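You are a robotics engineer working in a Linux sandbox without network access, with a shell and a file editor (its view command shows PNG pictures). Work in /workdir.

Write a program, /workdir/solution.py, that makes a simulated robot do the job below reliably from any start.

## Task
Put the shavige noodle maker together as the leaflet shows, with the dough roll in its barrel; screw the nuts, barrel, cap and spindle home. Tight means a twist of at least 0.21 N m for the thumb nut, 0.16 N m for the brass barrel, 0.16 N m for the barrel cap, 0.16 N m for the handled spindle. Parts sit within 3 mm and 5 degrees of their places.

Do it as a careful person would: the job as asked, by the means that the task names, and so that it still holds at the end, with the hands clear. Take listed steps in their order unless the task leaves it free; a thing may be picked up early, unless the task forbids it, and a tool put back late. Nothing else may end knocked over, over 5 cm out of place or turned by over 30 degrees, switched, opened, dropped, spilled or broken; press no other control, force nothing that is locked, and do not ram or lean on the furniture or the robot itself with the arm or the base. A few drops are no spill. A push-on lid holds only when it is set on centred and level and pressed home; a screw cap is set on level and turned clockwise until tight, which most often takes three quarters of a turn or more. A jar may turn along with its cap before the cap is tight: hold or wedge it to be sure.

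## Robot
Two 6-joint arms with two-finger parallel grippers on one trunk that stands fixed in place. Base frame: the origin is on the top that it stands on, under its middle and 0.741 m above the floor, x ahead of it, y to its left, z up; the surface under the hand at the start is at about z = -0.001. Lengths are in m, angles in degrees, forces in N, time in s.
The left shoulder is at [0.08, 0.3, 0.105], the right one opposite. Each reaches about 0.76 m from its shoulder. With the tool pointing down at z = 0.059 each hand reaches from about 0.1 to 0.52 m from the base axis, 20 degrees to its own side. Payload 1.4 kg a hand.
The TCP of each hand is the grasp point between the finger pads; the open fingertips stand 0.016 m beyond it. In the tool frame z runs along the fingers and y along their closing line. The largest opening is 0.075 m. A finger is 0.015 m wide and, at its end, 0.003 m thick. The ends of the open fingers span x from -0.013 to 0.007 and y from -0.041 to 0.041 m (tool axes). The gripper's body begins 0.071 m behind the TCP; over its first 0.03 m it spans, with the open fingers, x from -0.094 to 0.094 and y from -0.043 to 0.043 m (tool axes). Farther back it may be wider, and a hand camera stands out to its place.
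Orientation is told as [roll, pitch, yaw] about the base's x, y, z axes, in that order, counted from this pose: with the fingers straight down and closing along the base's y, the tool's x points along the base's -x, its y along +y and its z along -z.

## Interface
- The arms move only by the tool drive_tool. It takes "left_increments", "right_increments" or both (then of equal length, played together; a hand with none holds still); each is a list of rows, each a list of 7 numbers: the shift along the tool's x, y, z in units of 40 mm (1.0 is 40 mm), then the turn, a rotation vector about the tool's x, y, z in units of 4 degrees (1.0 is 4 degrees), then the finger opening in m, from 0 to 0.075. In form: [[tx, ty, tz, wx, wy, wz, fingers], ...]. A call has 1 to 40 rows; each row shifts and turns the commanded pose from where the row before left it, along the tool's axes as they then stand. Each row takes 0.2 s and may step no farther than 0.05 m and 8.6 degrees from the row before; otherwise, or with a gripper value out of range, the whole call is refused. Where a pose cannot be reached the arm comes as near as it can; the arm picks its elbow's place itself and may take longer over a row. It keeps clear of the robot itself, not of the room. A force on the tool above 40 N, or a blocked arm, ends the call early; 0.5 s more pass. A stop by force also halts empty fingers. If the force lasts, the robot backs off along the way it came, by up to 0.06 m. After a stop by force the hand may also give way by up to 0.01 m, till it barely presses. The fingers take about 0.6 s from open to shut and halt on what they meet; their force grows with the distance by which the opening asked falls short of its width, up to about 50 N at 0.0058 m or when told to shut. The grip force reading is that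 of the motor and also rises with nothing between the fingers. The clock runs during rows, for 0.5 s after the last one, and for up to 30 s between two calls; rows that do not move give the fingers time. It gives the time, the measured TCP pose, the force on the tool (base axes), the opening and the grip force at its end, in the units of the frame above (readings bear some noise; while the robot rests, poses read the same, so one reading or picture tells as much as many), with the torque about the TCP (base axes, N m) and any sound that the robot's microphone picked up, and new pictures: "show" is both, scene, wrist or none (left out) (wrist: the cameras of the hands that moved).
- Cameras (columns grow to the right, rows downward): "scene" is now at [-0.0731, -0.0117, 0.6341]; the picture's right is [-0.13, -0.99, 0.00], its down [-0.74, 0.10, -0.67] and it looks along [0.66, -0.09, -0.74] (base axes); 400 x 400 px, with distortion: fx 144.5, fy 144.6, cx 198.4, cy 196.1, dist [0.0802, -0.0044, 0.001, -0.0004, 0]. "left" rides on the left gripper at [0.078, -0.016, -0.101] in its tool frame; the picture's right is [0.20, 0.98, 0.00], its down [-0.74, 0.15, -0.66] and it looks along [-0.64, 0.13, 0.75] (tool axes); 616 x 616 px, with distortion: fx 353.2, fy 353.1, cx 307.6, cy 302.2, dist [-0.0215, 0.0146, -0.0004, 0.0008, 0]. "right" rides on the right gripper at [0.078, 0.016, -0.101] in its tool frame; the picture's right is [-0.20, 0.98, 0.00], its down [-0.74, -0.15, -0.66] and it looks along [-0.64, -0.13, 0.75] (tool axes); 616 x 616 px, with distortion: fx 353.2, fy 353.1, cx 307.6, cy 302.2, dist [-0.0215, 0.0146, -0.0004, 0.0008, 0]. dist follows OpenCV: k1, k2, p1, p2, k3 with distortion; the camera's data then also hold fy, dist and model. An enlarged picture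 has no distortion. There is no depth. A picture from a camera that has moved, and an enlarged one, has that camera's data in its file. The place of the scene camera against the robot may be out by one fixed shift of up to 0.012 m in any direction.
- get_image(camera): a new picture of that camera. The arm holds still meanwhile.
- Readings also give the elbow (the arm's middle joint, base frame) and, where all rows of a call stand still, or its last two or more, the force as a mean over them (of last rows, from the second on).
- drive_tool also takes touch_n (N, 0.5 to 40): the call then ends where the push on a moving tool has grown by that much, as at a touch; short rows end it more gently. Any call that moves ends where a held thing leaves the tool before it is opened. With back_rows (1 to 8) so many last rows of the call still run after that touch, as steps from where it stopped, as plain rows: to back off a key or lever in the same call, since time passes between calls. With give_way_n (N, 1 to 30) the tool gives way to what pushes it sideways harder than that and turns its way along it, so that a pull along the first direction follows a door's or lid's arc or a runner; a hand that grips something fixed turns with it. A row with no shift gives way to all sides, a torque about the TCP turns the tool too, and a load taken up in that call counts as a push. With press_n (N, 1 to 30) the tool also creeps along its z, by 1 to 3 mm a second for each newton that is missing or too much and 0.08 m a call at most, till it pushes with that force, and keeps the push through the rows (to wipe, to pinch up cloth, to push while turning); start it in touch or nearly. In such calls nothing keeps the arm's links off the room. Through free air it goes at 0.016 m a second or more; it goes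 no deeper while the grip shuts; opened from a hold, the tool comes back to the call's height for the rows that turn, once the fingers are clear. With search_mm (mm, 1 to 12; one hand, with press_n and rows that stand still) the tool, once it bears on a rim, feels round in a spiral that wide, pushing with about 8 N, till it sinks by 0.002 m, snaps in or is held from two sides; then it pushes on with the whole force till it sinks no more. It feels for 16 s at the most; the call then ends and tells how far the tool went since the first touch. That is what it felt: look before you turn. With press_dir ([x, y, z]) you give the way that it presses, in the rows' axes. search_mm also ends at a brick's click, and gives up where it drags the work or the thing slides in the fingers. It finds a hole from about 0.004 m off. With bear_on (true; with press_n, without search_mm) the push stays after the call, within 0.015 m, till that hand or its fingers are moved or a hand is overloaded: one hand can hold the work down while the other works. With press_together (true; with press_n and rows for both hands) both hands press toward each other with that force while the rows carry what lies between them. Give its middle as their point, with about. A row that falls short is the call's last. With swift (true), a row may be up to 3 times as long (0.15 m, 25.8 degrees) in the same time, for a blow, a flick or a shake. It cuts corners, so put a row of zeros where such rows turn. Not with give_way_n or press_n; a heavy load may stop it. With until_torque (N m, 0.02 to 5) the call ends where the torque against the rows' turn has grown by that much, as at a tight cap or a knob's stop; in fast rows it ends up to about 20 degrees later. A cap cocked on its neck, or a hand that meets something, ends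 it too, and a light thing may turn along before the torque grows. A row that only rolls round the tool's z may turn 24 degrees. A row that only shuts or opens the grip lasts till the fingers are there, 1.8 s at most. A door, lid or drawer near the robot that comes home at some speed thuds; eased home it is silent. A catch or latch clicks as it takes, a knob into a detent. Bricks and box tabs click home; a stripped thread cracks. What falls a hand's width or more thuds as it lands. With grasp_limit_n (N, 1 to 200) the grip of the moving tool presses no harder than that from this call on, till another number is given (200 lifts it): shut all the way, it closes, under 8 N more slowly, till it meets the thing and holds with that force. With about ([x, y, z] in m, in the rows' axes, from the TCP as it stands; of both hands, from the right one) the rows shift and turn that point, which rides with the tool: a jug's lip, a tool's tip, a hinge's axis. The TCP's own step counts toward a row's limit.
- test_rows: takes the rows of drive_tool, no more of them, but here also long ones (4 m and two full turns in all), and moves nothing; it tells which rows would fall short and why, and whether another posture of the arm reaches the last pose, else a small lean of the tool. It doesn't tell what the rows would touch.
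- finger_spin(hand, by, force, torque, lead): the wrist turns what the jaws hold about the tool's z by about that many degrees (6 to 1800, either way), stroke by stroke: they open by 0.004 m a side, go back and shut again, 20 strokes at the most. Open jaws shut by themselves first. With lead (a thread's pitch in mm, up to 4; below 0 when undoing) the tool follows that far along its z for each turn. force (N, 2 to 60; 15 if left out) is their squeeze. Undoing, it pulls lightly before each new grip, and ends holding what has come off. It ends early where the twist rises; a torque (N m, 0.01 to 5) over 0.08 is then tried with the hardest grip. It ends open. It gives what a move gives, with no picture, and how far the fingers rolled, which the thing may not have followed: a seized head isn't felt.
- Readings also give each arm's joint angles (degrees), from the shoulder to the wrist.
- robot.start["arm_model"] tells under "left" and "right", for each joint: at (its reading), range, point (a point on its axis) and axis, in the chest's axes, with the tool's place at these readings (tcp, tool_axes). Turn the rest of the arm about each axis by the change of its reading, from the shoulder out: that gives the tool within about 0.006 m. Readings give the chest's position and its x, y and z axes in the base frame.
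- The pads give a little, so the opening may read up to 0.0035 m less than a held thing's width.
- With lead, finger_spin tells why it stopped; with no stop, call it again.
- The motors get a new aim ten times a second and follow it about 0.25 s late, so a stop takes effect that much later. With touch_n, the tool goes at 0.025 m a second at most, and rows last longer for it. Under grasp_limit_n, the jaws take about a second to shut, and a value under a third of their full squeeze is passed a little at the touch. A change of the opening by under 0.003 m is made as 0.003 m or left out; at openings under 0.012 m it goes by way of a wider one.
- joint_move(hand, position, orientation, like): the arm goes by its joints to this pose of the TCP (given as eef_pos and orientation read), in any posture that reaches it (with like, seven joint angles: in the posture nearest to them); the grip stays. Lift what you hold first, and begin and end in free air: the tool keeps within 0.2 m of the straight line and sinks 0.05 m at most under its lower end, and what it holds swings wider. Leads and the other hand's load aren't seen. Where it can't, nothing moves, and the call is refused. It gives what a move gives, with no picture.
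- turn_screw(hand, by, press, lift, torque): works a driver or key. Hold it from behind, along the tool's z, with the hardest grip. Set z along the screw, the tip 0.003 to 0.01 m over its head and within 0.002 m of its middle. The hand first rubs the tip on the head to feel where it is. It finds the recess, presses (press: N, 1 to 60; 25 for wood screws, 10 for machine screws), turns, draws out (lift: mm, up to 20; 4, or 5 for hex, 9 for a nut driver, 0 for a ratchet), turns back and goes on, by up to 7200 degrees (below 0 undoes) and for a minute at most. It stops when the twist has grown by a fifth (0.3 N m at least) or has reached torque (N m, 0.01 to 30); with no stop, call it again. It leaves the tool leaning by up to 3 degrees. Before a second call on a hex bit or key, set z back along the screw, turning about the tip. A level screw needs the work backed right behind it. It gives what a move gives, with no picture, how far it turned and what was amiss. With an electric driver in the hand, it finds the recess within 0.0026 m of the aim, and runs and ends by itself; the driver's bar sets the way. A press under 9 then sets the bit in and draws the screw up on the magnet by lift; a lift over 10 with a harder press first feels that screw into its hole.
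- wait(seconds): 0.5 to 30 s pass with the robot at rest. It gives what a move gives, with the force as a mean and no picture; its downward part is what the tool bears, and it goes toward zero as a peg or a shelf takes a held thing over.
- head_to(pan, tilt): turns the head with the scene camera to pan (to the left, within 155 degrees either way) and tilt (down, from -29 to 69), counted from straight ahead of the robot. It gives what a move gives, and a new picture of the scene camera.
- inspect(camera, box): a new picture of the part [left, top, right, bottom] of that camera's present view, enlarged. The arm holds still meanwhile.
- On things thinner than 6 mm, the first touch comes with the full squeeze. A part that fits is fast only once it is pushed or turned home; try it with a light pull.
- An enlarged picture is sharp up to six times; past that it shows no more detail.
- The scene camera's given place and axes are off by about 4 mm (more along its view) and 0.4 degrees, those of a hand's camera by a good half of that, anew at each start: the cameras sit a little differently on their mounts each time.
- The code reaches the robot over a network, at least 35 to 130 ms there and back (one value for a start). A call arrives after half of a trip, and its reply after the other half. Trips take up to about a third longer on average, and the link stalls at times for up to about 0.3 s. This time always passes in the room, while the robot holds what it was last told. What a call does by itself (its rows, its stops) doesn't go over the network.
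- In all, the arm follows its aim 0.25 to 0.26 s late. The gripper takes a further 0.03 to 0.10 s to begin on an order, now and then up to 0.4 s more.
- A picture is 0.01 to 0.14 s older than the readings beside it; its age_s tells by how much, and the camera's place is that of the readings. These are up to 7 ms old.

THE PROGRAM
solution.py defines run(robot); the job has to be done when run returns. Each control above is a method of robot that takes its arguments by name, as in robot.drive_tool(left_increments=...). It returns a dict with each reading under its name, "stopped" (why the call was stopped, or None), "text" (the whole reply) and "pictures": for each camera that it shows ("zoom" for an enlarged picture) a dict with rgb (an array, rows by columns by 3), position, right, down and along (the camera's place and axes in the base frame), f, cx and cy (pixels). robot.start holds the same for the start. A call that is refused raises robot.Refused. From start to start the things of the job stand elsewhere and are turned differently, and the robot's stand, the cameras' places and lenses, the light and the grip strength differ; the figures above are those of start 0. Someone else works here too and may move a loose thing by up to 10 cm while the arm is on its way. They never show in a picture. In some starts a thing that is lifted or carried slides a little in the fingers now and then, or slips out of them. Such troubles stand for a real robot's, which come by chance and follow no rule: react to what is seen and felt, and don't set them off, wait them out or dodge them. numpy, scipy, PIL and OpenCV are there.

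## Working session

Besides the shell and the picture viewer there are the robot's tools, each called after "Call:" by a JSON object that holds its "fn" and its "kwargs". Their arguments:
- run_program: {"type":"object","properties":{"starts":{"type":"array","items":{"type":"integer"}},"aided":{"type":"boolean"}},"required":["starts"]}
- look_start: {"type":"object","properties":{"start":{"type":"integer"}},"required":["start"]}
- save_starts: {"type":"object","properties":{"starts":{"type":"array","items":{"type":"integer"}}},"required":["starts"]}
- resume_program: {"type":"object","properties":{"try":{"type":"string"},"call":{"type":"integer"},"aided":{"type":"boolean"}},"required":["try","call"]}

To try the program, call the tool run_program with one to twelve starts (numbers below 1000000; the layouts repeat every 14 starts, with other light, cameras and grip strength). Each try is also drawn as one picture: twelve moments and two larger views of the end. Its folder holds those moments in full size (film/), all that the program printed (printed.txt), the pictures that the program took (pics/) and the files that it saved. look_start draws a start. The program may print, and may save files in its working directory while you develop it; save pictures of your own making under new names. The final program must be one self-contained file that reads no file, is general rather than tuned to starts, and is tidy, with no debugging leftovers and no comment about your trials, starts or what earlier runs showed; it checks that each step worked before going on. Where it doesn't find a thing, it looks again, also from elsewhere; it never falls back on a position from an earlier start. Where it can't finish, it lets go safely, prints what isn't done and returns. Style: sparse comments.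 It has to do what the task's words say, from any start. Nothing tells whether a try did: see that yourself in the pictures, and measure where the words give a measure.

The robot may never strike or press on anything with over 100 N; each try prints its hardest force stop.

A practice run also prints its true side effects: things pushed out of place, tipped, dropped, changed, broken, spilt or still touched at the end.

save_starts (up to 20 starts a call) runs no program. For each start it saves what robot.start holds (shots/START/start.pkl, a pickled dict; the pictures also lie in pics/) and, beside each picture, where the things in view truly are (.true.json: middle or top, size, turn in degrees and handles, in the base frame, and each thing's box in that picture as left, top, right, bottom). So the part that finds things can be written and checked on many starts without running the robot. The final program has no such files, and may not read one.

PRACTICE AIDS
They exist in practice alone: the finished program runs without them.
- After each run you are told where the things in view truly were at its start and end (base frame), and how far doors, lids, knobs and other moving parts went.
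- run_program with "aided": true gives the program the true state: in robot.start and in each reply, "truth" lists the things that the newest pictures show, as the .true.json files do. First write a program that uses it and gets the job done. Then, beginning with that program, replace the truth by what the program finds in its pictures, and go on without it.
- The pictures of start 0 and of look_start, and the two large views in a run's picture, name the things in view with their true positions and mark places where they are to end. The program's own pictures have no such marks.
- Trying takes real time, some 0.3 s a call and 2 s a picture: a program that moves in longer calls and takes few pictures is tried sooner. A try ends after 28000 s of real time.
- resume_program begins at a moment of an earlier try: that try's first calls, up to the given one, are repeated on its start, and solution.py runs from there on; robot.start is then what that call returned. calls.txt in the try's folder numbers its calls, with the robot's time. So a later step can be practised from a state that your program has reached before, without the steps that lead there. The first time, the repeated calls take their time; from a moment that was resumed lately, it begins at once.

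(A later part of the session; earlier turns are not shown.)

```bash
cd /workdir; cat dev/a_geom.py dev/e_chain.py dev/f_body.py dev/g_arm.py
```

```text
import copy

import cv2
import numpy as np
from scipy import ndimage
from scipy.optimize import least_squares, linear_sum_assignment
from scipy.spatial import ConvexHull
from scipy.spatial.transform import Rotation

MM = 0.001
DEG = np.pi / 180
TWIST = np.array([MM, MM, MM, DEG, DEG, DEG])
X, Y, Z = np.eye(3)
DOWN = np.diag([-1.0, 1.0, -1.0])
norm = np.linalg.norm


class Trouble(Exception):
    """A step did not work out."""


class Blocked(Trouble):
    """A move was not begun, for want of a way."""


def unit(v):
    return v / np.maximum(norm(v, axis=-1, keepdims=True), 1e-12)


def rot(vector):
    return Rotation.from_rotvec(np.reshape(vector, (-1, 3))).as_matrix().reshape(np.shape(vector) + (3,))


def rotvec(matrix):
    return Rotation.from_matrix(matrix).as_rotvec()


def frame(p=(0, 0, 0), R=np.eye(3)):
    p, R = np.asarray(p, float), np.asarray(R, float)
    T = np.zeros(np.broadcast_shapes(p.shape[:-1], R.shape[:-2]) + (4, 4))
    T[..., :3, :3], T[..., :3, 3], T[..., 3, 3] = R, p, 1
    return T


def inv(T):
    return np.linalg.inv(T)


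def apply(T, points):
    return np.asarray(points) @ T[:3, :3].T + T[:3, 3]


def shifted(T, by):
    return frame(by) @ T


def nudged(T, twist):
    """T shifted and turned about its own origin, both along the outer axes."""
    return frame(T[:3, 3] + twist[:3], rot(twist[3:]) @ T[:3, :3])


def gap(T, U):
    """The twist that takes T to U."""
    return np.r_[U[:3, 3] - T[:3, 3], rotvec(U[:3, :3] @ T[:3, :3].T)]


def turned(T, point, vector):
    return frame(point, rot(vector)) @ frame(-np.asarray(point)) @ T


def swing(a, b):
    """The shortest rotation vector from direction a to direction b."""
    axis = np.cross(a, b)
    return unit(axis) * np.arctan2(norm(axis), np.dot(a, b))


def heading(v):
    return np.arctan2(v[1], v[0])


def wrap(angle, period=2 * np.pi):
    return (angle + period / 2) % period - period / 2


def grip_axes(yaw, lean):
    """Tool axes with a level closing line and the fingers leaning towards the heading yaw."""
    return rot(np.multiply.outer(yaw, Z)) @ rot(np.multiply.outer(-lean, Y)) @ DOWN
from d_vision import *


class Chain:
    """Kinematics of one arm: a yaw joint, three parallel pitch joints, a side tilt and a roll."""

    NEUTRAL = np.array([0, 0, 90, 0, 90, 0]) * DEG
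    USED = [0, 1, 3, 4, 5, 6]
    FLEX = np.array([0, 1.7, 1.0, 4.6, 13, 0]) * DEG

    def __init__(self, model, chest):
        self.stand = np.eye(4)
        self.points = np.array(model["point"])[self.USED] + chest
        self.axes = unit(np.array(model["axis"])[self.USED])
        self.limits = np.array(model["range"])[self.USED] * DEG
        self.zero = np.array(model["at"])[self.USED] * DEG
        self.home = frame(np.add(model["tcp"], chest), rot(rotvec(np.array(model["tool_axes"]).T)))
        links = self.links(self.NEUTRAL)
        self.points = np.array([apply(L, p) for L, p in zip(links, self.points)])
        self.axes = np.round([L[:3, :3] @ a for L, a in zip(links, self.axes)])
        self.home = links[-1] @ self.home
        self.zero = self.NEUTRAL
        self.wrist = np.array([self.points[4, 0], self.points[0, 1], self.points[5, 2]])

    def links(self, q):
        T, links = self.stand, []
        for j, (point, axis) in enumerate(zip(self.points, self.axes)):
            R = rot(np.multiply.outer(q[..., j] - self.zero[j], axis))
            T = T @ frame(point - R @ point, R)
            links.append(T)
        return np.stack(links, -3)

    def forward(self, q):
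        return self.links(q)[..., -1, :, :] @ self.home

    def inverse(self, T):
        """Joint angles for tool poses, elbow up; nan where out of reach."""
        G = inv(self.stand) @ T @ inv(self.home)
        R = G[..., :3, :3]
        w = R @ self.wrist + G[..., :3, 3] - self.points[0]
        yaw = np.arctan2(w[..., 1], w[..., 0])
        R = rot(np.multiply.outer(-yaw, Z)) @ R
        pitch = np.arctan2(-R[..., 2, 0], R[..., 0, 0])
        side = np.arcsin(np.clip(R[..., 1, 0], -1, 1))
        roll = np.arctan2(-R[..., 1, 2], R[..., 1, 1])
        foot, upper, fore, hand = np.diff(np.vstack([self.points[:4], self.wrist]) @ [1, 0, -1j])
        span = np.hypot(w[..., 0], w[..., 1]) - 1j * w[..., 2] - foot - hand * np.exp(1j * pitch)
        cos = (abs(span) ** 2 - abs(upper) ** 2 - abs(fore) ** 2) / (2 * abs(upper * fore))
        elbow = np.arccos(np.clip(cos, -1, 1)) - np.angle(fore / upper)
        shoulder = np.angle(span / (upper + fore * np.exp(1j * elbow)))
        q = np.stack([yaw, shoulder, elbow, wrap(pitch - shoulder - elbow), side, roll], -1)
        return np.where((abs(cos) < 1)[..., None], q * self.axes.sum(1) + self.zero, np.nan)

    def raised(self, q, height):
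        """The posture with the tool that much higher, by shoulder and elbow alone."""
        goal, steps = self.forward(q)[:3, 3] + height * Z, np.eye(6)[1:3]
        for _ in range(4):
            here, *there = self.forward(np.vstack([q, q + 1e-6 * steps]))[:, :3, 3]
            effect = (there - here) / 1e-6
            q = q + np.linalg.solve(effect @ effect.T + 1e-3 * np.eye(2), effect @ (goal - here)) @ steps
        return q

    def levers(self, q, point):
        """How far a point of the hand sinks as each joint turns."""
        links = self.links(q)[..., :3, :]
        points = np.einsum("...jab,jb->...ja", links[..., :3], np.vstack([self.points[:5], point])) + links[..., 3]
        axes = np.einsum("...jab,jb->...ja", links[..., :3], self.axes)
        return (np.cross(Z, points[..., 5:, :] - points) * axes).sum(-1)

    def droop(self, q):
        """How far the hand's weight bends each joint beyond its reading."""
        return self.FLEX * self.levers(q, self.points[5])

    def margin(self, q):
        """How far the nearest joint is from the end of its range."""
        return np.nan_to_num(np.minimum(q - self.limits[:, 0], self.limits[:, 1] - q), nan=-1.0).min(-1)
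from e_chain import *


def finger(side):
    tip = [(5.8, 0, 16), (5.8, 2.5, 16), (-4.7, 0, 16), (-4.7, 2.5, 16)]
    knee = [(5.9, 0, -10.7), (5.9, 7.5, -10.7), (-17.6, 0, 1.2), (-17.6, 6, 1.2)]
    root = [(12, 5.7, -52), (6.1, 24.6, -52), (-77, 5.7, -52), (-77, 19.7, -52)]
    pieces = [(tip + knee, [(0, 1), (0, 2), (1, 5), (2, 6)]), (knee + root, [(2, 6)]),
              (box((-91, 12), (5, 33), (-68, -52)), [])]
    return [Block(np.multiply(corners, (1, side, 1)), lines=lines) for corners, lines in pieces]


def beads(a, b, radius, count):
    return np.c_[np.linspace(a, b, count), np.full(count, radius)]


def dots(solids, steps):
    return np.vstack([np.insert(s.skin(step * MM), 3, step * MM / 6, 1) for s, step in zip(solids, steps)])


OPEN = 0.075
TIP = 0.012 * Z
FINGERS = {side: finger(side) for side in (-1, 1)}
PALM = [Block(box((-91, 9), (-46, 46), (-80, -60))), Block(box((-100, -12), (-32, 32), (-190, -80)))]
FINGER_DOTS = {side: dots(FINGERS[side], (6, 11, 16)) for side in FINGERS}
PALM_DOTS = dots(PALM[:1], (16,))
POLE = np.vstack([beads((0, 0, 0.02), (0, 0, 0.08), 0.062, 3), beads((0, 0, 0.1), (-0.02, 0, 0.6), 0.04, 14)])
# The robot refuses a move that, by its readings, brings these balls of a finger and of an arm's foot together.
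KNUCKLES = np.array([(-2.3, 0.4, 6.7, 12), (1.4, 9.9, -34.6, 12), (-31.7, 5.1, -25.7, 13)]) * MM
FOOT = beads((0, -0.07, 0.041), (0, 0.07, 0.041), 0.042, 15)


def gripper(tool, width):
    return [(FINGERS[side], tool @ frame(Y * side * width / 2)) for side in FINGERS] + [(PALM, tool)]


def carried(poses, balls):
    """Balls (x, y, z, radius) as they lie for each of the poses."""
    centres = balls[:, :3] @ np.swapaxes(poses[..., :3, :3], -1, -2) + poses[..., None, :3, 3]
    return np.concatenate([centres, np.broadcast_to(balls[:, 3:], centres.shape[:-1] + (1,))], -1)


def apart(a, b):
    """The least distance between two sets of balls."""
    p, q = a[..., :3], np.swapaxes(b[..., :3], -1, -2)
    squares = (p ** 2).sum(-1, keepdims=True) + (q ** 2).sum(-2, keepdims=True) - 2 * p @ q
    return (np.sqrt(np.maximum(squares, 0)) - a[..., 3:] - b[..., None, :, 3]).min((-1, -2))


class Hull:
    """The room that one arm takes up, as balls."""

    def __init__(self, chain, camera):
        self.chain = chain
        foot, shoulder, elbow, wrist, side, roll = chain.points
        self.links = [np.vstack([beads(foot * (1, 1, 0.2), foot, 0.042, 3), beads(shoulder, shoulder, 0.052, 1)]),
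                      beads(shoulder, elbow, 0.04, 9),
                      np.vstack([beads(elbow, elbow + 0.06 * Z, 0.046, 3), beads(elbow + 0.06 * Z, wrist, 0.036, 9)]),
                      beads(wrist + 0.03 * X, side + 0.03 * Z, 0.043, 3),
                      beads(chain.wrist, roll + 0.03 * X, 0.036, 3)]
        self.lens = np.vstack([beads(camera + (0.01, 0, -0.011), camera, 0.021, 1),
                               beads(camera, (-0.02, 0, -0.115), 0.009, 7),
                               beads((-0.086, 0, -0.09), (-0.086, 0, -0.105), 0.022, 2)])

    def hand(self, width):
        fingers = [FINGER_DOTS[side] + (0, side * width / 2, 0, 0) for side in FINGERS]
        return np.vstack(fingers + [PALM_DOTS, self.lens])

    def balls(self, q, hand):
        """The balls of each link and, last, those of the hand."""
        links = self.chain.links(q)
        poses = [links[..., k, :, :] for k in range(5)] + [links[..., 5, :, :] @ self.chain.home]
        return [carried(pose, balls) for pose, balls in zip(poses, self.links + [hand])]
from f_body import *

WEIGHTS = {"collar": 4.3, "barrel": 3.1, "cap": 2.4, "spindle": 1.2, "nut": 0.9}


def camera_pose(picture):
    return frame(picture["position"], rot(rotvec(np.array([picture[k] for k in ("right", "down", "along")]).T)))


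def line(start, end, count=6):
    return np.array([nudged(start, s * gap(start, end)) for s in np.linspace(0, 1, count + 1)[1:]])


class Arm:
    """One arm. Angles and poses are true ones: the readings plus the offsets that the cameras found."""

    FRICTION = np.array([0.24, 0.55, 0.45, 0.55, 0.45, 0.36]) * DEG
    PLAY = np.array([0.14, 0.035, 0.025, 0.035, 0.03, 0.05]) * DEG
    SOFTNESS = np.array([0.72, 0.72, 0.72, 5.2, 5.2, 5.2]) * DEG
    JITTER = 0.18 * DEG

    def __init__(self, robot, side):
        start = robot.start
        self.robot, self.side, self.lens = robot, side, start["pictures"][side]
        self.chain = Chain(start["arm_model"][side], start["chest position"])
        self.offsets, self.links, self.load, self.ready = np.zeros(6), None, None, True
        self.read(start)
        self.mount = self.given_mount = inv(self.chain.forward(self.motors)) @ camera_pose(self.lens)
        self.hull = Hull(self.chain, self.mount[:3, 3])
        self.opening, self.gape, self.aim, self.adrift = min(self.width, OPEN), 0.0, self.motors, True
        self.friction, self.bias = self.FRICTION, np.zeros(6)

    @property
    def q(self):
        return self.links + self.offsets + self.sag

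    @property
    def tool(self):
        return self.chain.forward(self.q)

    def within(self, q):
        return np.clip(q, *(self.chain.limits + np.array([2, -2]) * DEG).T + self.offsets)

    def span(self, q):
        """How far to the side the fingers or the camera reach."""
        tools = self.chain.forward(q)
        return abs(np.array([tools, tools @ self.mount])[..., 1, 3]).max(0)

    def bearing(self, q):
        """How far the command has to lie off the motors to carry the load."""
        weight = WEIGHTS.get(self.load.kind, 0.4) if self.load else 0
        return self.bias - weight * self.SOFTNESS * self.chain.levers(q, self.chain.home[:3, 3])

    def note(self, reading):
        coarse, fine = np.array(self.angles)[Chain.USED] * DEG, self.chain.inverse(self.chain.stand @ reading)
        self.motors = fine if (abs(fine - coarse) < DEG).all() else coarse
        self.links = np.clip(self.motors if self.links is None else self.links,
                             self.motors - self.PLAY, self.motors + self.PLAY)
        self.sag = self.chain.droop(self.links)

    def read(self, reply):
        axes = Rotation.from_euler("xyz", reply[self.side + "_orientation"], degrees=True).as_matrix() @ DOWN
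        self.width, self.angles = reply[self.side + "_width"], reply[self.side + "_joint angles"]
        self.note(frame(reply[self.side + "_eef_pos"], axes))
        self.force = np.array(reply[self.side + "_contact_force"])
        self.torque = np.array(reply[self.side + "_ft_torque"])

    def regain_aim(self):
        """A stop, or the other arm's joint move, shifts the commanded pose; a joint move on the spot sets it anew."""
        pose = inv(self.chain.stand) @ self.chain.forward(self.motors)
        angles = Rotation.from_matrix(pose[:3, :3] @ DOWN).as_euler("xyz", degrees=True)
        try:
            reply = self.robot.joint_move(hand=self.side, position=pose[:3, 3].tolist(), orientation=angles.tolist(),
                                          like=list(self.angles))
        except self.robot.Refused:
            return
        self.aim, self.adrift = self.motors, bool(reply["stopped"])
        self.read(reply)

    def send(self, aims, **options):
        """Command these motor angles, one for each row; tells whether a rise in torque ended the move."""
        poses = self.chain.forward(np.vstack([self.aim, aims]))
        steps = inv(poses[:-1]) @ poses[1:]
        rows = np.c_[steps[:, :3, 3] / 0.04, rotvec(steps[:, :3, :3]) / (4 * DEG), np.full(len(aims), self.opening)]
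        short = False
        for first in range(0, len(rows), 40):
            reply = self.robot.drive_tool(**{self.side + "_increments": rows[first:first + 40].tolist()}, **options)
            self.read(reply)
            if reply["stopped"]:
                self.aim, self.adrift = self.motors, True
                if "torque grew" in reply["stopped"]:
                    return True
                if "left the tool" in reply["stopped"]:
                    self.unload()
                raise Trouble(reply["stopped"])
            short |= "out of reach" in reply["text"]
            self.adrift |= short
            if "would meet" in reply["text"]:
                self.aim = self.motors
                raise Trouble("the %s arm comes too near the robot" % self.side)
        self.aim = self.motors if short else aims[-1]
        return False

    def follow(self, path, pace=1.0, free=True, **options):
        """Go through the joint angles of path, leading each joint by its friction."""
        path = np.vstack([self.q, path])
        if self.chain.margin(path[1:] - self.offsets).min() < 0:
            raise Trouble("a pose is out of reach")
        dense = np.vstack([path[:1]] + [np.linspace(a, b, 9)[1:] for a, b in zip(path, path[1:])])
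        poses = self.chain.forward(dense)
        steps = inv(poses[:-1]) @ poses[1:]
        effort = np.maximum(norm(steps[:, :3, 3], axis=1) / 0.036, norm(rotvec(steps[:, :3, :3]), axis=1) / (7 * DEG))
        done = np.r_[0, np.cumsum(effort + 1e-9)] / pace
        count = int(done[-1] + 0.8 * min(done[-1], 1.25)) + 1
        shares = np.minimum(1, 0.5 + np.minimum(np.arange(count), np.arange(count)[::-1]))
        marks = np.r_[0, np.cumsum(shares)] / shares.sum() * done[-1]
        way = np.array([np.interp(marks, done, column) for column in dense.T]).T
        way -= self.offsets + self.chain.droop(way)
        lead, aims = np.zeros(6), []
        for before, after, bearing in zip(way, way[1:], self.bearing(way[1:])):
            lead = np.clip(lead + (after - before) / (0.25 * DEG), -1, 1)
            aim = after + bearing + lead * (self.friction + self.PLAY)
            aims += self.rows_to(aims[-1] if aims else self.aim, aim, 3 if "swift" in options else 1)
        stopped = self.send(aims, **options)
        lag = gap(self.chain.forward(self.motors), self.chain.forward(self.aim))
        if free and (norm(lag[:3]) > 0.035 or norm(lag[3:]) > 7 * DEG):
            self.aim, self.adrift = self.motors, True
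            raise Trouble("the %s arm did not get where it was sent" % self.side)
        if free and pace < 0.6:
            self.learn(lead)
        return stopped

    def rows_to(self, start, end, stride=1):
        twist = gap(self.chain.forward(start), self.chain.forward(end)) / stride
        return list(np.linspace(start, end, int(max(norm(twist[:3]) / 0.048, norm(twist[3:]) / (8.4 * DEG))) + 2)[1:])

    def learn(self, lead):
        """Keep track of how far friction and a load hold the joints off their command."""
        surprise = (abs(lead) == 1) * (self.aim - self.motors - self.bearing(self.q) - lead * self.friction)
        self.friction = np.clip(self.friction + 0.08 * lead * surprise, 0.5 * self.FRICTION, 1.6 * self.FRICTION)
        if self.load:
            self.bias = self.bias + 0.2 * surprise

    def straight(self, pose, pace=1.0, free=True, **options):
        return self.follow(self.chain.inverse(line(self.tool, pose)), pace, free, **options)

    def nudge(self, pose, twist, tolerance, free=True):
        """Move a pose that rides with the tool by a small twist, with as few joints as that takes."""
        ride = inv(self.tool) @ pose
        effect = np.array([gap(pose, T @ ride) for T in self.chain.forward(self.q + 1e-6 * np.eye(6))]).T
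        effect, wanted = effect / 1e-6 / tolerance[:, None], twist / tolerance
        used = effect * (np.arange(1, 64)[:, None, None] >> np.arange(6) & 1)
        squares = np.swapaxes(used, 1, 2) @ used
        moves = np.linalg.solve(squares + np.eye(6) / (10 * DEG) ** 2, (wanted @ used)[..., None])
        cost = (((used @ moves)[..., 0] - wanted) ** 2).sum(1) + np.einsum("nii", squares) * (0.6 * self.JITTER) ** 2
        move = moves[cost.argmin(), :, 0]
        way, still = np.sign(move), self.motors + self.bearing(self.q)
        strain = np.clip(way * (self.aim - still), 0.85 * self.friction, (5 if free else 1.6) * self.friction)
        slack = way * self.PLAY - abs(way) * (self.motors - self.links)
        self.send(self.rows_to(self.aim, still + move + slack + way * strain))
        if free:
            self.learn(way)

    def open(self, width):
        self.opening, self.gape = min(width, OPEN), 0.0
        self.send([self.aim])

    def shut(self, force):
        self.opening, self.gape = 0.0, max(self.opening, self.gape)
        self.send([self.aim], grasp_limit_n=force)

    def unload(self):
        part, self.load, self.bias = self.load, None, np.zeros(6)
        if part:
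            part.pose, part.solids = self.tool @ part.grip, SHAPES[part.kind]
```

```bash
cd /workdir; cat dev/h_bench.py dev/i_sight.py
```

```text
from g_arm import *


class Thing:
    def __init__(self, kind, pose):
        self.kind, self.solids, self.pose = kind, SHAPES[kind], pose
        self.skin, self.sure, self.evidence = SKINS[kind], True, 0
        self.middle = (self.skin.max(0) + self.skin.min(0)) / 2 * Z
        self.reach = norm(self.skin - self.middle, axis=1).max()

    @property
    def centre(self):
        return apply(self.pose, self.middle)


SKINS = {kind: np.vstack([s.skin(6 * MM) for s in solids]) for kind, solids in SHAPES.items()}
HULLS = {kind: [p[ConvexHull(p).vertices] for p in (s.skin(3 * MM) for s in solids)] for kind, solids in SHAPES.items()}
PERIODS = {"base": 120, "collar": 120, "spindle": 180}


class Bench:
    """What is known of the table and the things on it, and the ways of the arms among them."""

    FAR = 0.03
    CELL = 0.008
    # The room at the robot's sides is not mapped, so the arms pass there drawn in.
    SPAN = 0.7

    def __init__(self, robot):
        self.robot, self.table = robot, 0.0
        self.arms = [Arm(robot, side) for side in ("left", "right")]
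        self.plates = [Thing("plate", frame(arm.chain.points[0] * (1, 1, 0))) for arm in self.arms]
        self.feet = np.vstack([carried(plate.pose, FOOT) for plate in self.plates])
        self.things, self.clutter, self.corner = list(self.plates), np.ones((2, 2, 2)), np.zeros(3)
        self.lens, self.scene_fix = robot.start["pictures"]["scene"], np.eye(4)

    def other(self, arm):
        return self.arms[arm is self.arms[0]]

    def nearest(self, point):
        return sorted(self.arms, key=lambda arm: (not arm.ready, norm(arm.chain.points[0] - point)))

    def distance(self, balls, things):
        """For each set of balls, how far it keeps from the things, counted up to FAR."""
        flat, owner = balls.reshape(-1, 4), np.repeat(np.arange(len(balls)), balls.shape[1])
        least, low, high = np.full(len(balls), self.FAR), flat.min(0), flat.max(0)
        for thing in things:
            centre, reach = thing.centre, thing.reach + self.FAR
            if norm(np.clip(centre, low[:3], high[:3]) - centre) > reach + high[3]:
                continue
            near = np.flatnonzero(abs(flat[:, 2] - centre[2]) < reach + flat[:, 3])
            near = near[norm(flat[near, :3] - centre, axis=1) < reach + flat[near, 3]]
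            local = apply(inv(thing.pose), flat[near, :3]) + Z * 0.006 * (thing.kind == "saucer")
            for solid in thing.solids:
                np.minimum.at(least, owner[near], solid.distance(local) - flat[near, 3])
        return least

    def room(self, balls, skip=()):
        cells = np.moveaxis(balls[..., :3] - self.corner, -1, 0) / self.CELL
        room = ndimage.map_coordinates(self.clutter, cells, order=1, mode="nearest") - balls[..., 3]
        return np.minimum(room.min(1), self.distance(balls, [t for t in self.things if t not in skip]))

    def clearance(self, arm, q, hand, skip=(), alone=False):
        """For each row of joint angles, the least distance to anything; the fingertips may come closer to the table."""
        result, other = np.full(len(q), -1.0), self.other(arm)
        fixed = [POLE] + other.hull.balls(other.q, other.hull.hand(other.width)[::-9])[:1 if alone else 6]
        knuckles = KNUCKLES + FINGER_DOTS[-1][0] - hand[0]
        knuckles = np.vstack([knuckles, knuckles * (1, -1, 1, 1)])
        reached = np.flatnonzero(arm.chain.margin(q - arm.offsets) > 1.5 * DEG)
        for rows in np.array_split(reached, len(reached) // 64 + 1) if len(reached) else ():
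            links = arm.hull.balls(q[rows], hand)
            balls = np.concatenate(links[2:], 1)
            outer = np.concatenate(links[3:5] + [links[5][:, hand[:, 3] > 2 * MM], links[5][:, ::12]], 1)
            heights = balls[..., 2] - balls[..., 3] - self.table
            heights[:, -len(hand):] += 0.006 * (norm(hand[:, :3], axis=1) < 0.05)
            read = inv(arm.chain.stand) @ arm.chain.forward(q[rows] - arm.offsets - arm.chain.droop(q[rows]))
            result[rows] = np.min([self.room(balls, skip), heights.min(1), apart(carried(read, knuckles), self.feet),
                                   apart(outer, np.concatenate(links[:2], 1)) - 0.008,
                                   apart(np.concatenate([links[2], outer], 1), np.vstack(fixed)) + 0.004], 0)
        return result

    def hand(self, arm):
        """The balls of a hand with what it holds."""
        balls = arm.hull.hand(arm.width if arm.load else arm.opening)
        if arm.load:
            balls = np.vstack([balls, np.insert(apply(arm.load.grip, arm.load.skin[::3]), 3, 2 * MM, 1)])
        return balls

    def route(self, arm, goal):
        """Joint angles to pass on the way to goal, keeping well clear but for the two ends."""
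        hand, skip = self.hand(arm), [arm.load]
        if arm.chain.margin(goal - arm.offsets) < 1.5 * DEG:
            raise Blocked("a pose is out of reach")
        ends = np.array([arm.within(arm.q), goal])
        places, slack = arm.chain.forward(ends)[:, :3, 3], self.clearance(arm, ends, hand, skip)

        def passable(q):
            points = arm.chain.forward(q)[:, :3, 3]
            away = norm(points[:, None] - places, axis=2)
            good = points[:, 2] > np.minimum(self.table + 0.11, (places[:, 2] - 0.02 + 0.6 * away).min(1))
            good &= arm.span(q) < max(self.SPAN, arm.span(ends).max() + 0.02)
            need = np.minimum(0.022, (slack - 0.003 + 0.15 * away).min(1))
            good[good] = self.clearance(arm, q[good], hand, skip) >= need[good]
            return good

        def joined(a, b):
            way = np.linspace(a, b, int(norm((b - a) * [1, 1, 1, .6, .6, .4]) / (2.5 * DEG)) + 2)
            return passable(way[3::7]).all() and passable(way).all()

        if joined(*ends):
            return ends[1:]
        trees, rng = [[ends[:1]], [ends[1:]]], np.random.default_rng(0)
        vias = [np.array([-100, 8, 66, 76, 90, 0]) * DEG] * int(ends[:, 0].min() < -90 * DEG)
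        vias = np.array(vias + [arm.chain.raised(q, height) for height in (0.04, 0.1, 0.18) for q in ends])
        for scale in (10, 20, 30, 45, 60, 60):
            vias = vias[passable(vias) & (abs(arm.chain.inverse(arm.chain.forward(vias)) - vias).max(1) < 1e-3)]
            for via in vias[:14]:
                ways = [next((np.vstack([way, via]) for way in sorted(tree, key=lambda w: norm(w[-1] - via))[:4]
                              if joined(way[-1], via)), None) for tree in trees]
                if all(way is not None for way in ways):
                    way = [*ways[0], *ways[1][-2::-1]]
                    for k in range(len(way) - 2, 0, -1):
                        if len(way) > 3 and joined(way[k - 1], way[k + 1]):
                            del way[k]
                    return way[1:]
                for tree, way in zip(trees, ways):
                    tree += [] if way is None else [way]
            vias = np.linspace(*ends, 80) + rng.normal(0, scale * DEG, (80, 6)) * [.6, 1, 1, 1, .5, .5]
            vias = vias[norm(vias[:, None] - ends, axis=2).sum(1).argsort()]
        raise Blocked("no clear way for the %s arm" % arm.side)

    def travel(self, arm, goal):
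        for _ in range(2):
            if arm.adrift:
                arm.regain_aim()
            self.other(arm).adrift = True
            arm.follow(self.route(arm, goal))
            arm.adrift = norm(gap(arm.tool, arm.chain.forward(goal))[:3]) > (12 if arm.load else 6) * MM
            self.log("arrived", gap(arm.tool, arm.chain.forward(goal)) / TWIST, "ADRIFT" * int(arm.adrift))
            if not arm.adrift:
                break

    def upward(self, tools):
        """The way up from tool poses; it slants away from an arm's foot that is near."""
        rays = (tools[..., None, :3, 3] - self.feet[:, :3]) * (1, 1, 0)
        return Z + 0.6 * unit((rays * (norm(rays, axis=-1, keepdims=True) < 0.09)).sum(-2))

    def escape(self, arm, tool, least=5):
        """Joint angles, a centimetre apart, that lead from a tool pose out into the open."""
        start, back, options = arm.chain.inverse(tool), -tool[:3, 2], []
        if np.isnan(start).any():
            raise Trouble("a pose is out of reach")
        for direction in (unit(self.upward(tool)), unit(Z + back), back, unit(back * (1, 1, 0.1))):
            way = [start]
            for _ in range(12):
                q = arm.chain.inverse(shifted(arm.chain.forward(way[-1]), 0.01 * direction))
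                reached = arm.chain.margin(q - arm.offsets) > 3 * DEG
                way.append(q if reached else arm.within(arm.chain.raised(way[-1], 0.01)))
            room = self.clearance(arm, np.array(way), self.hand(arm), [arm.load])
            end = least + np.minimum(room[least:], 0.012).argmax()
            loss = np.maximum(min(room[0], 0.004) - room[:end + 1], 0).sum() + 0.2 * max(0.012 - room[end], 0)
            options.append((loss, way[:end + 1]))
            if loss < 0.5 * MM:
                break
        return min(options, key=lambda option: option[0])[1]

    def close_in(self, arm, tool, least=5):
        way = self.escape(arm, tool, least)
        if arm.adrift or abs(way[-1] - arm.q).max() > 6 * DEG:
            self.travel(arm, way[-1])
        arm.follow(way[::-1], 0.45)

    def withdraw(self, arm):
        arm.follow(self.escape(arm, arm.tool)[1:], 0.5)

    def camera(self, arm):
        return arm.tool @ arm.mount if arm else self.scene_fix @ camera_pose(self.lens)

    def raw_pixels(self, arm, points):
        lens, c = arm.lens if arm else self.lens, apply(inv(self.camera(arm)), points)
        x = np.clip(c[:, :2] / np.maximum(c[:, 2:], 0.01), -2, 2)
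        r2 = (x ** 2).sum(1, keepdims=True)
        return x * (1 + lens["dist"][0] * r2 + lens["dist"][1] * r2 ** 2) * lens["f"] + [lens["cx"], lens["cy"]]

    def look(self, arm, points):
        """An enlarged view of the points, by the camera of that arm or, for None, the scene camera."""
        size = len((arm.lens if arm else self.lens)["rgb"])
        u = np.clip(self.raw_pixels(arm, points), 0, size)
        half = max(np.ptp(u, axis=0).max() / 2, size / 12)
        middle = np.clip((u.max(0) + u.min(0)) / 2, half, size - half)
        corners = [int(round(v)) for v in np.r_[middle - half, middle + half]]
        picture = self.robot.inspect(camera=arm.side if arm else "scene", box=corners)["pictures"]["zoom"]
        if arm:
            arm.note(camera_pose(picture) @ inv(arm.given_mount))
        pose = self.camera(arm) if arm else self.scene_fix @ camera_pose(picture)
        return View(picture["rgb"], picture["f"], (picture["cx"], picture["cy"]), pose,
                    gripper(arm.tool, arm.width) if arm else [])
from h_bench import *


def around(things, margin):
    points = np.vstack([apply(thing.pose, thing.skin[::5]) for thing in things])
    return np.vstack([points + margin * axis for axis in np.vstack([np.eye(3), -np.eye(3)])])


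def in_line(eye, a, b):
    rays = np.array([a.centre, b.centre]) - eye
    return norm(unit(rays[0]) - unit(rays[1])) < ((a.reach, b.reach) / norm(rays, axis=1)).sum()


class Sight(Bench):
    """Measuring things with the cameras, and the arms' errors with them."""

    def __init__(self, robot):
        super().__init__(robot)
        self.built, self.sightings, self.fingers = [], [], {}

    @property
    def base(self):
        return self.built[0]

    def match(self, thing, view, prior, guesses=(), anchor=None, thorough=False):
        """Fit a thing near any of the guesses or, without them, from where it is thought to be; nothing is moved."""
        eye = view.pose[:3, 3]
        view = view.behind([(t.solids, t.pose) for t in self.things if t is not thing and in_line(eye, t, thing)])
        if not len(guesses):
            return Fit(thing.solids, thing.pose if anchor is None else anchor, prior, [view], start=thing.pose)
        scale = view.f / norm(thing.centre - eye) * np.sqrt(prior[:2, :2].max())
        fit = locate(thing.solids, guesses, prior, [view], int(np.clip(scale / 7, 2, 8)))
        return shake(thing.solids, fit, prior, view) if thorough else fit

    def shift(self, things, pose):
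        change = pose @ inv(things[0].pose)
        for thing in things:
            thing.pose = change @ thing.pose

    def viewpoints(self, arm, point, near, far, lowest, count=600, leans=(-20, 45)):
        """Joint angles from which the hand's camera has the point well in its picture."""
        rng = np.random.default_rng(1)
        yaw = heading(point - arm.chain.points[0]) + rng.uniform(-110, 110, count) * DEG
        axes = grip_axes(yaw, rng.uniform(*leans, count) * DEG) @ rot(np.outer(rng.uniform(-30, 30, count) * DEG, X))
        seen = apply(arm.mount, np.outer(rng.uniform(near, far, count), unit(np.array([0, -0.42, 1]))))
        poses = frame(point - np.einsum("nij,nj->ni", axes, seen), axes)
        q = arm.chain.inverse(poses[poses[:, 2, 3] > self.table + lowest])
        q = q[arm.chain.margin(q) > 7 * DEG]
        return q[(self.clearance(arm, q, self.hand(arm), [arm.load]) >= self.FAR) & (arm.span(q) < self.SPAN + 0.05)]

    def sight_base(self, arm, view, prior):
        pose, ray = self.base.pose, unit(self.base.centre - view.pose[:3, 3])
        guesses = [nudged(pose, np.r_[far * ray, roll * ray] * np.sqrt(np.diag(prior)))
                   for far in range(-2, 3) for roll in range(-2, 3)]
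        fit = self.match(self.base, view, prior, guesses, thorough=True)
        self.debug("base", view, [self.base], fit)
        if fit.score < 0.5 or fit.seen < 0.4:
            return False
        scatter = inv(fit.info + inv(spread(30, 10))) + spread(0.4, 0.15)
        self.sightings.append((arm, arm.links + arm.sag if arm else None, inv(self.camera(arm)) @ fit.pose,
                               inv(np.linalg.cholesky(scatter))))
        self.reconcile()
        return True

    def sight_fingers(self, arm):
        view = self.look(arm, apply(arm.tool, np.array(box((-25, 12), (-50, 50), (-15, 22))) * MM))
        view.screens, tip = [], arm.tool @ frame(TIP)
        fit = locate([Group(*body) for body in gripper(frame(-TIP), arm.width)[:2]], [tip], spread(3, 0.2), [view])
        self.log("fingers", fit.score, apply(inv(tip), fit.pose[:3, 3]) / MM)
        if fit.score > 0.5:
            self.fingers.setdefault(arm, []).append(apply(inv(view.pose), fit.pose[:3, 3]))

    def reconcile(self):
        """Solve for the poses of base, scene camera and arms, the joints' offsets and the cameras' mounts."""
        arm_sizes = [np.array([12, 5, 3, 0.4, 0.8, 0.5]) * TWIST, np.array([0, 0.4, 0.6, 2.5, 2, 2]) * DEG,
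                     np.array([2.3, 2, 2.5, 0.2, 0.2, 0.2]) * TWIST]
        sizes = np.array([(30, 30, 30, 0, 0, 6) * TWIST, (6, 6, 6, 0.3, 0.3, 0.3) * TWIST] + 2 * arm_sizes)
        base, scene = frame(self.base.pose[:3, 3], rot(Z * heading(self.base.pose[:3, 0]))), camera_pose(self.lens)

        def misses(x):
            twists = x.reshape(sizes.shape) * sizes
            self.base.pose, self.scene_fix = nudged(base, twists[0]), nudged(scene, twists[1]) @ inv(scene)
            for arm, (stand, offsets, mount) in zip(self.arms, (twists[2:5], twists[5:])):
                arm.offsets, arm.mount = offsets, nudged(arm.given_mount, mount)
                arm.chain.stand = nudged(frame(arm.chain.points[0]), stand) @ frame(-arm.chain.points[0])
            cameras = {None: iter([self.scene_fix @ scene] * len(self.sightings))}
            for arm in {s[0] for s in self.sightings} - {None}:
                q = np.array([s[1] for s in self.sightings if s[0] is arm]) + arm.offsets
                cameras[arm] = iter(arm.chain.forward(q) @ arm.mount)
            errors = [weight @ gap(self.base.pose, next(cameras[arm]) @ seen)
                      for arm, _, seen, weight in self.sightings]
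            return np.concatenate([x] + [e / (1 + e @ e / 60) ** 0.25 for e in errors]
                                  + [(apply(arm.mount, np.median(tips, 0)) - TIP) / (0.3 * MM)
                                     for arm, tips in self.fingers.items()])

        left = misses(least_squares(misses, np.zeros(sizes.size), method="lm", xtol=1e-4).x)
        self.log("reconcile", left[48:48 + 6 * len(self.sightings)].reshape(-1, 6).std(0), self.base.pose[:3, 3] / MM)
        self.table = self.base.pose[2, 3]
        for plate, arm in zip(self.plates, self.arms):
            plate.pose = arm.chain.stand @ frame(arm.chain.points[0] * (1, 1, 0))

    def calibrate(self, arm):
        choices = self.viewpoints(arm, self.base.centre - 0.02 * Z, 0.21, 0.5, 0.15, 1500)
        visited, good = [], 0
        while good < 8 and len(visited) < min(14, len(choices)):
            novelty = norm(choices[:, None] - (visited or [arm.q]), axis=2).min(1)
            visited.append(choices[novelty.argmax() if visited else novelty.argmin()])
            try:
                self.travel(arm, arm.within(visited[-1]))
            except Blocked:
                continue
            if len(self.fingers.get(arm, ())) < 5:
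                self.sight_fingers(arm)
            shift = 13 if good < 2 else 6
            view = self.look(arm, around([self.base], 2.5 * shift * MM))
            good += self.sight_base(arm, view, spread(shift, shift / 3.3))
        arm.ready = good >= 4
        self.log(arm.side, "offsets", arm.offsets / DEG, "mount", gap(arm.given_mount, arm.mount)[:3] / MM)
```

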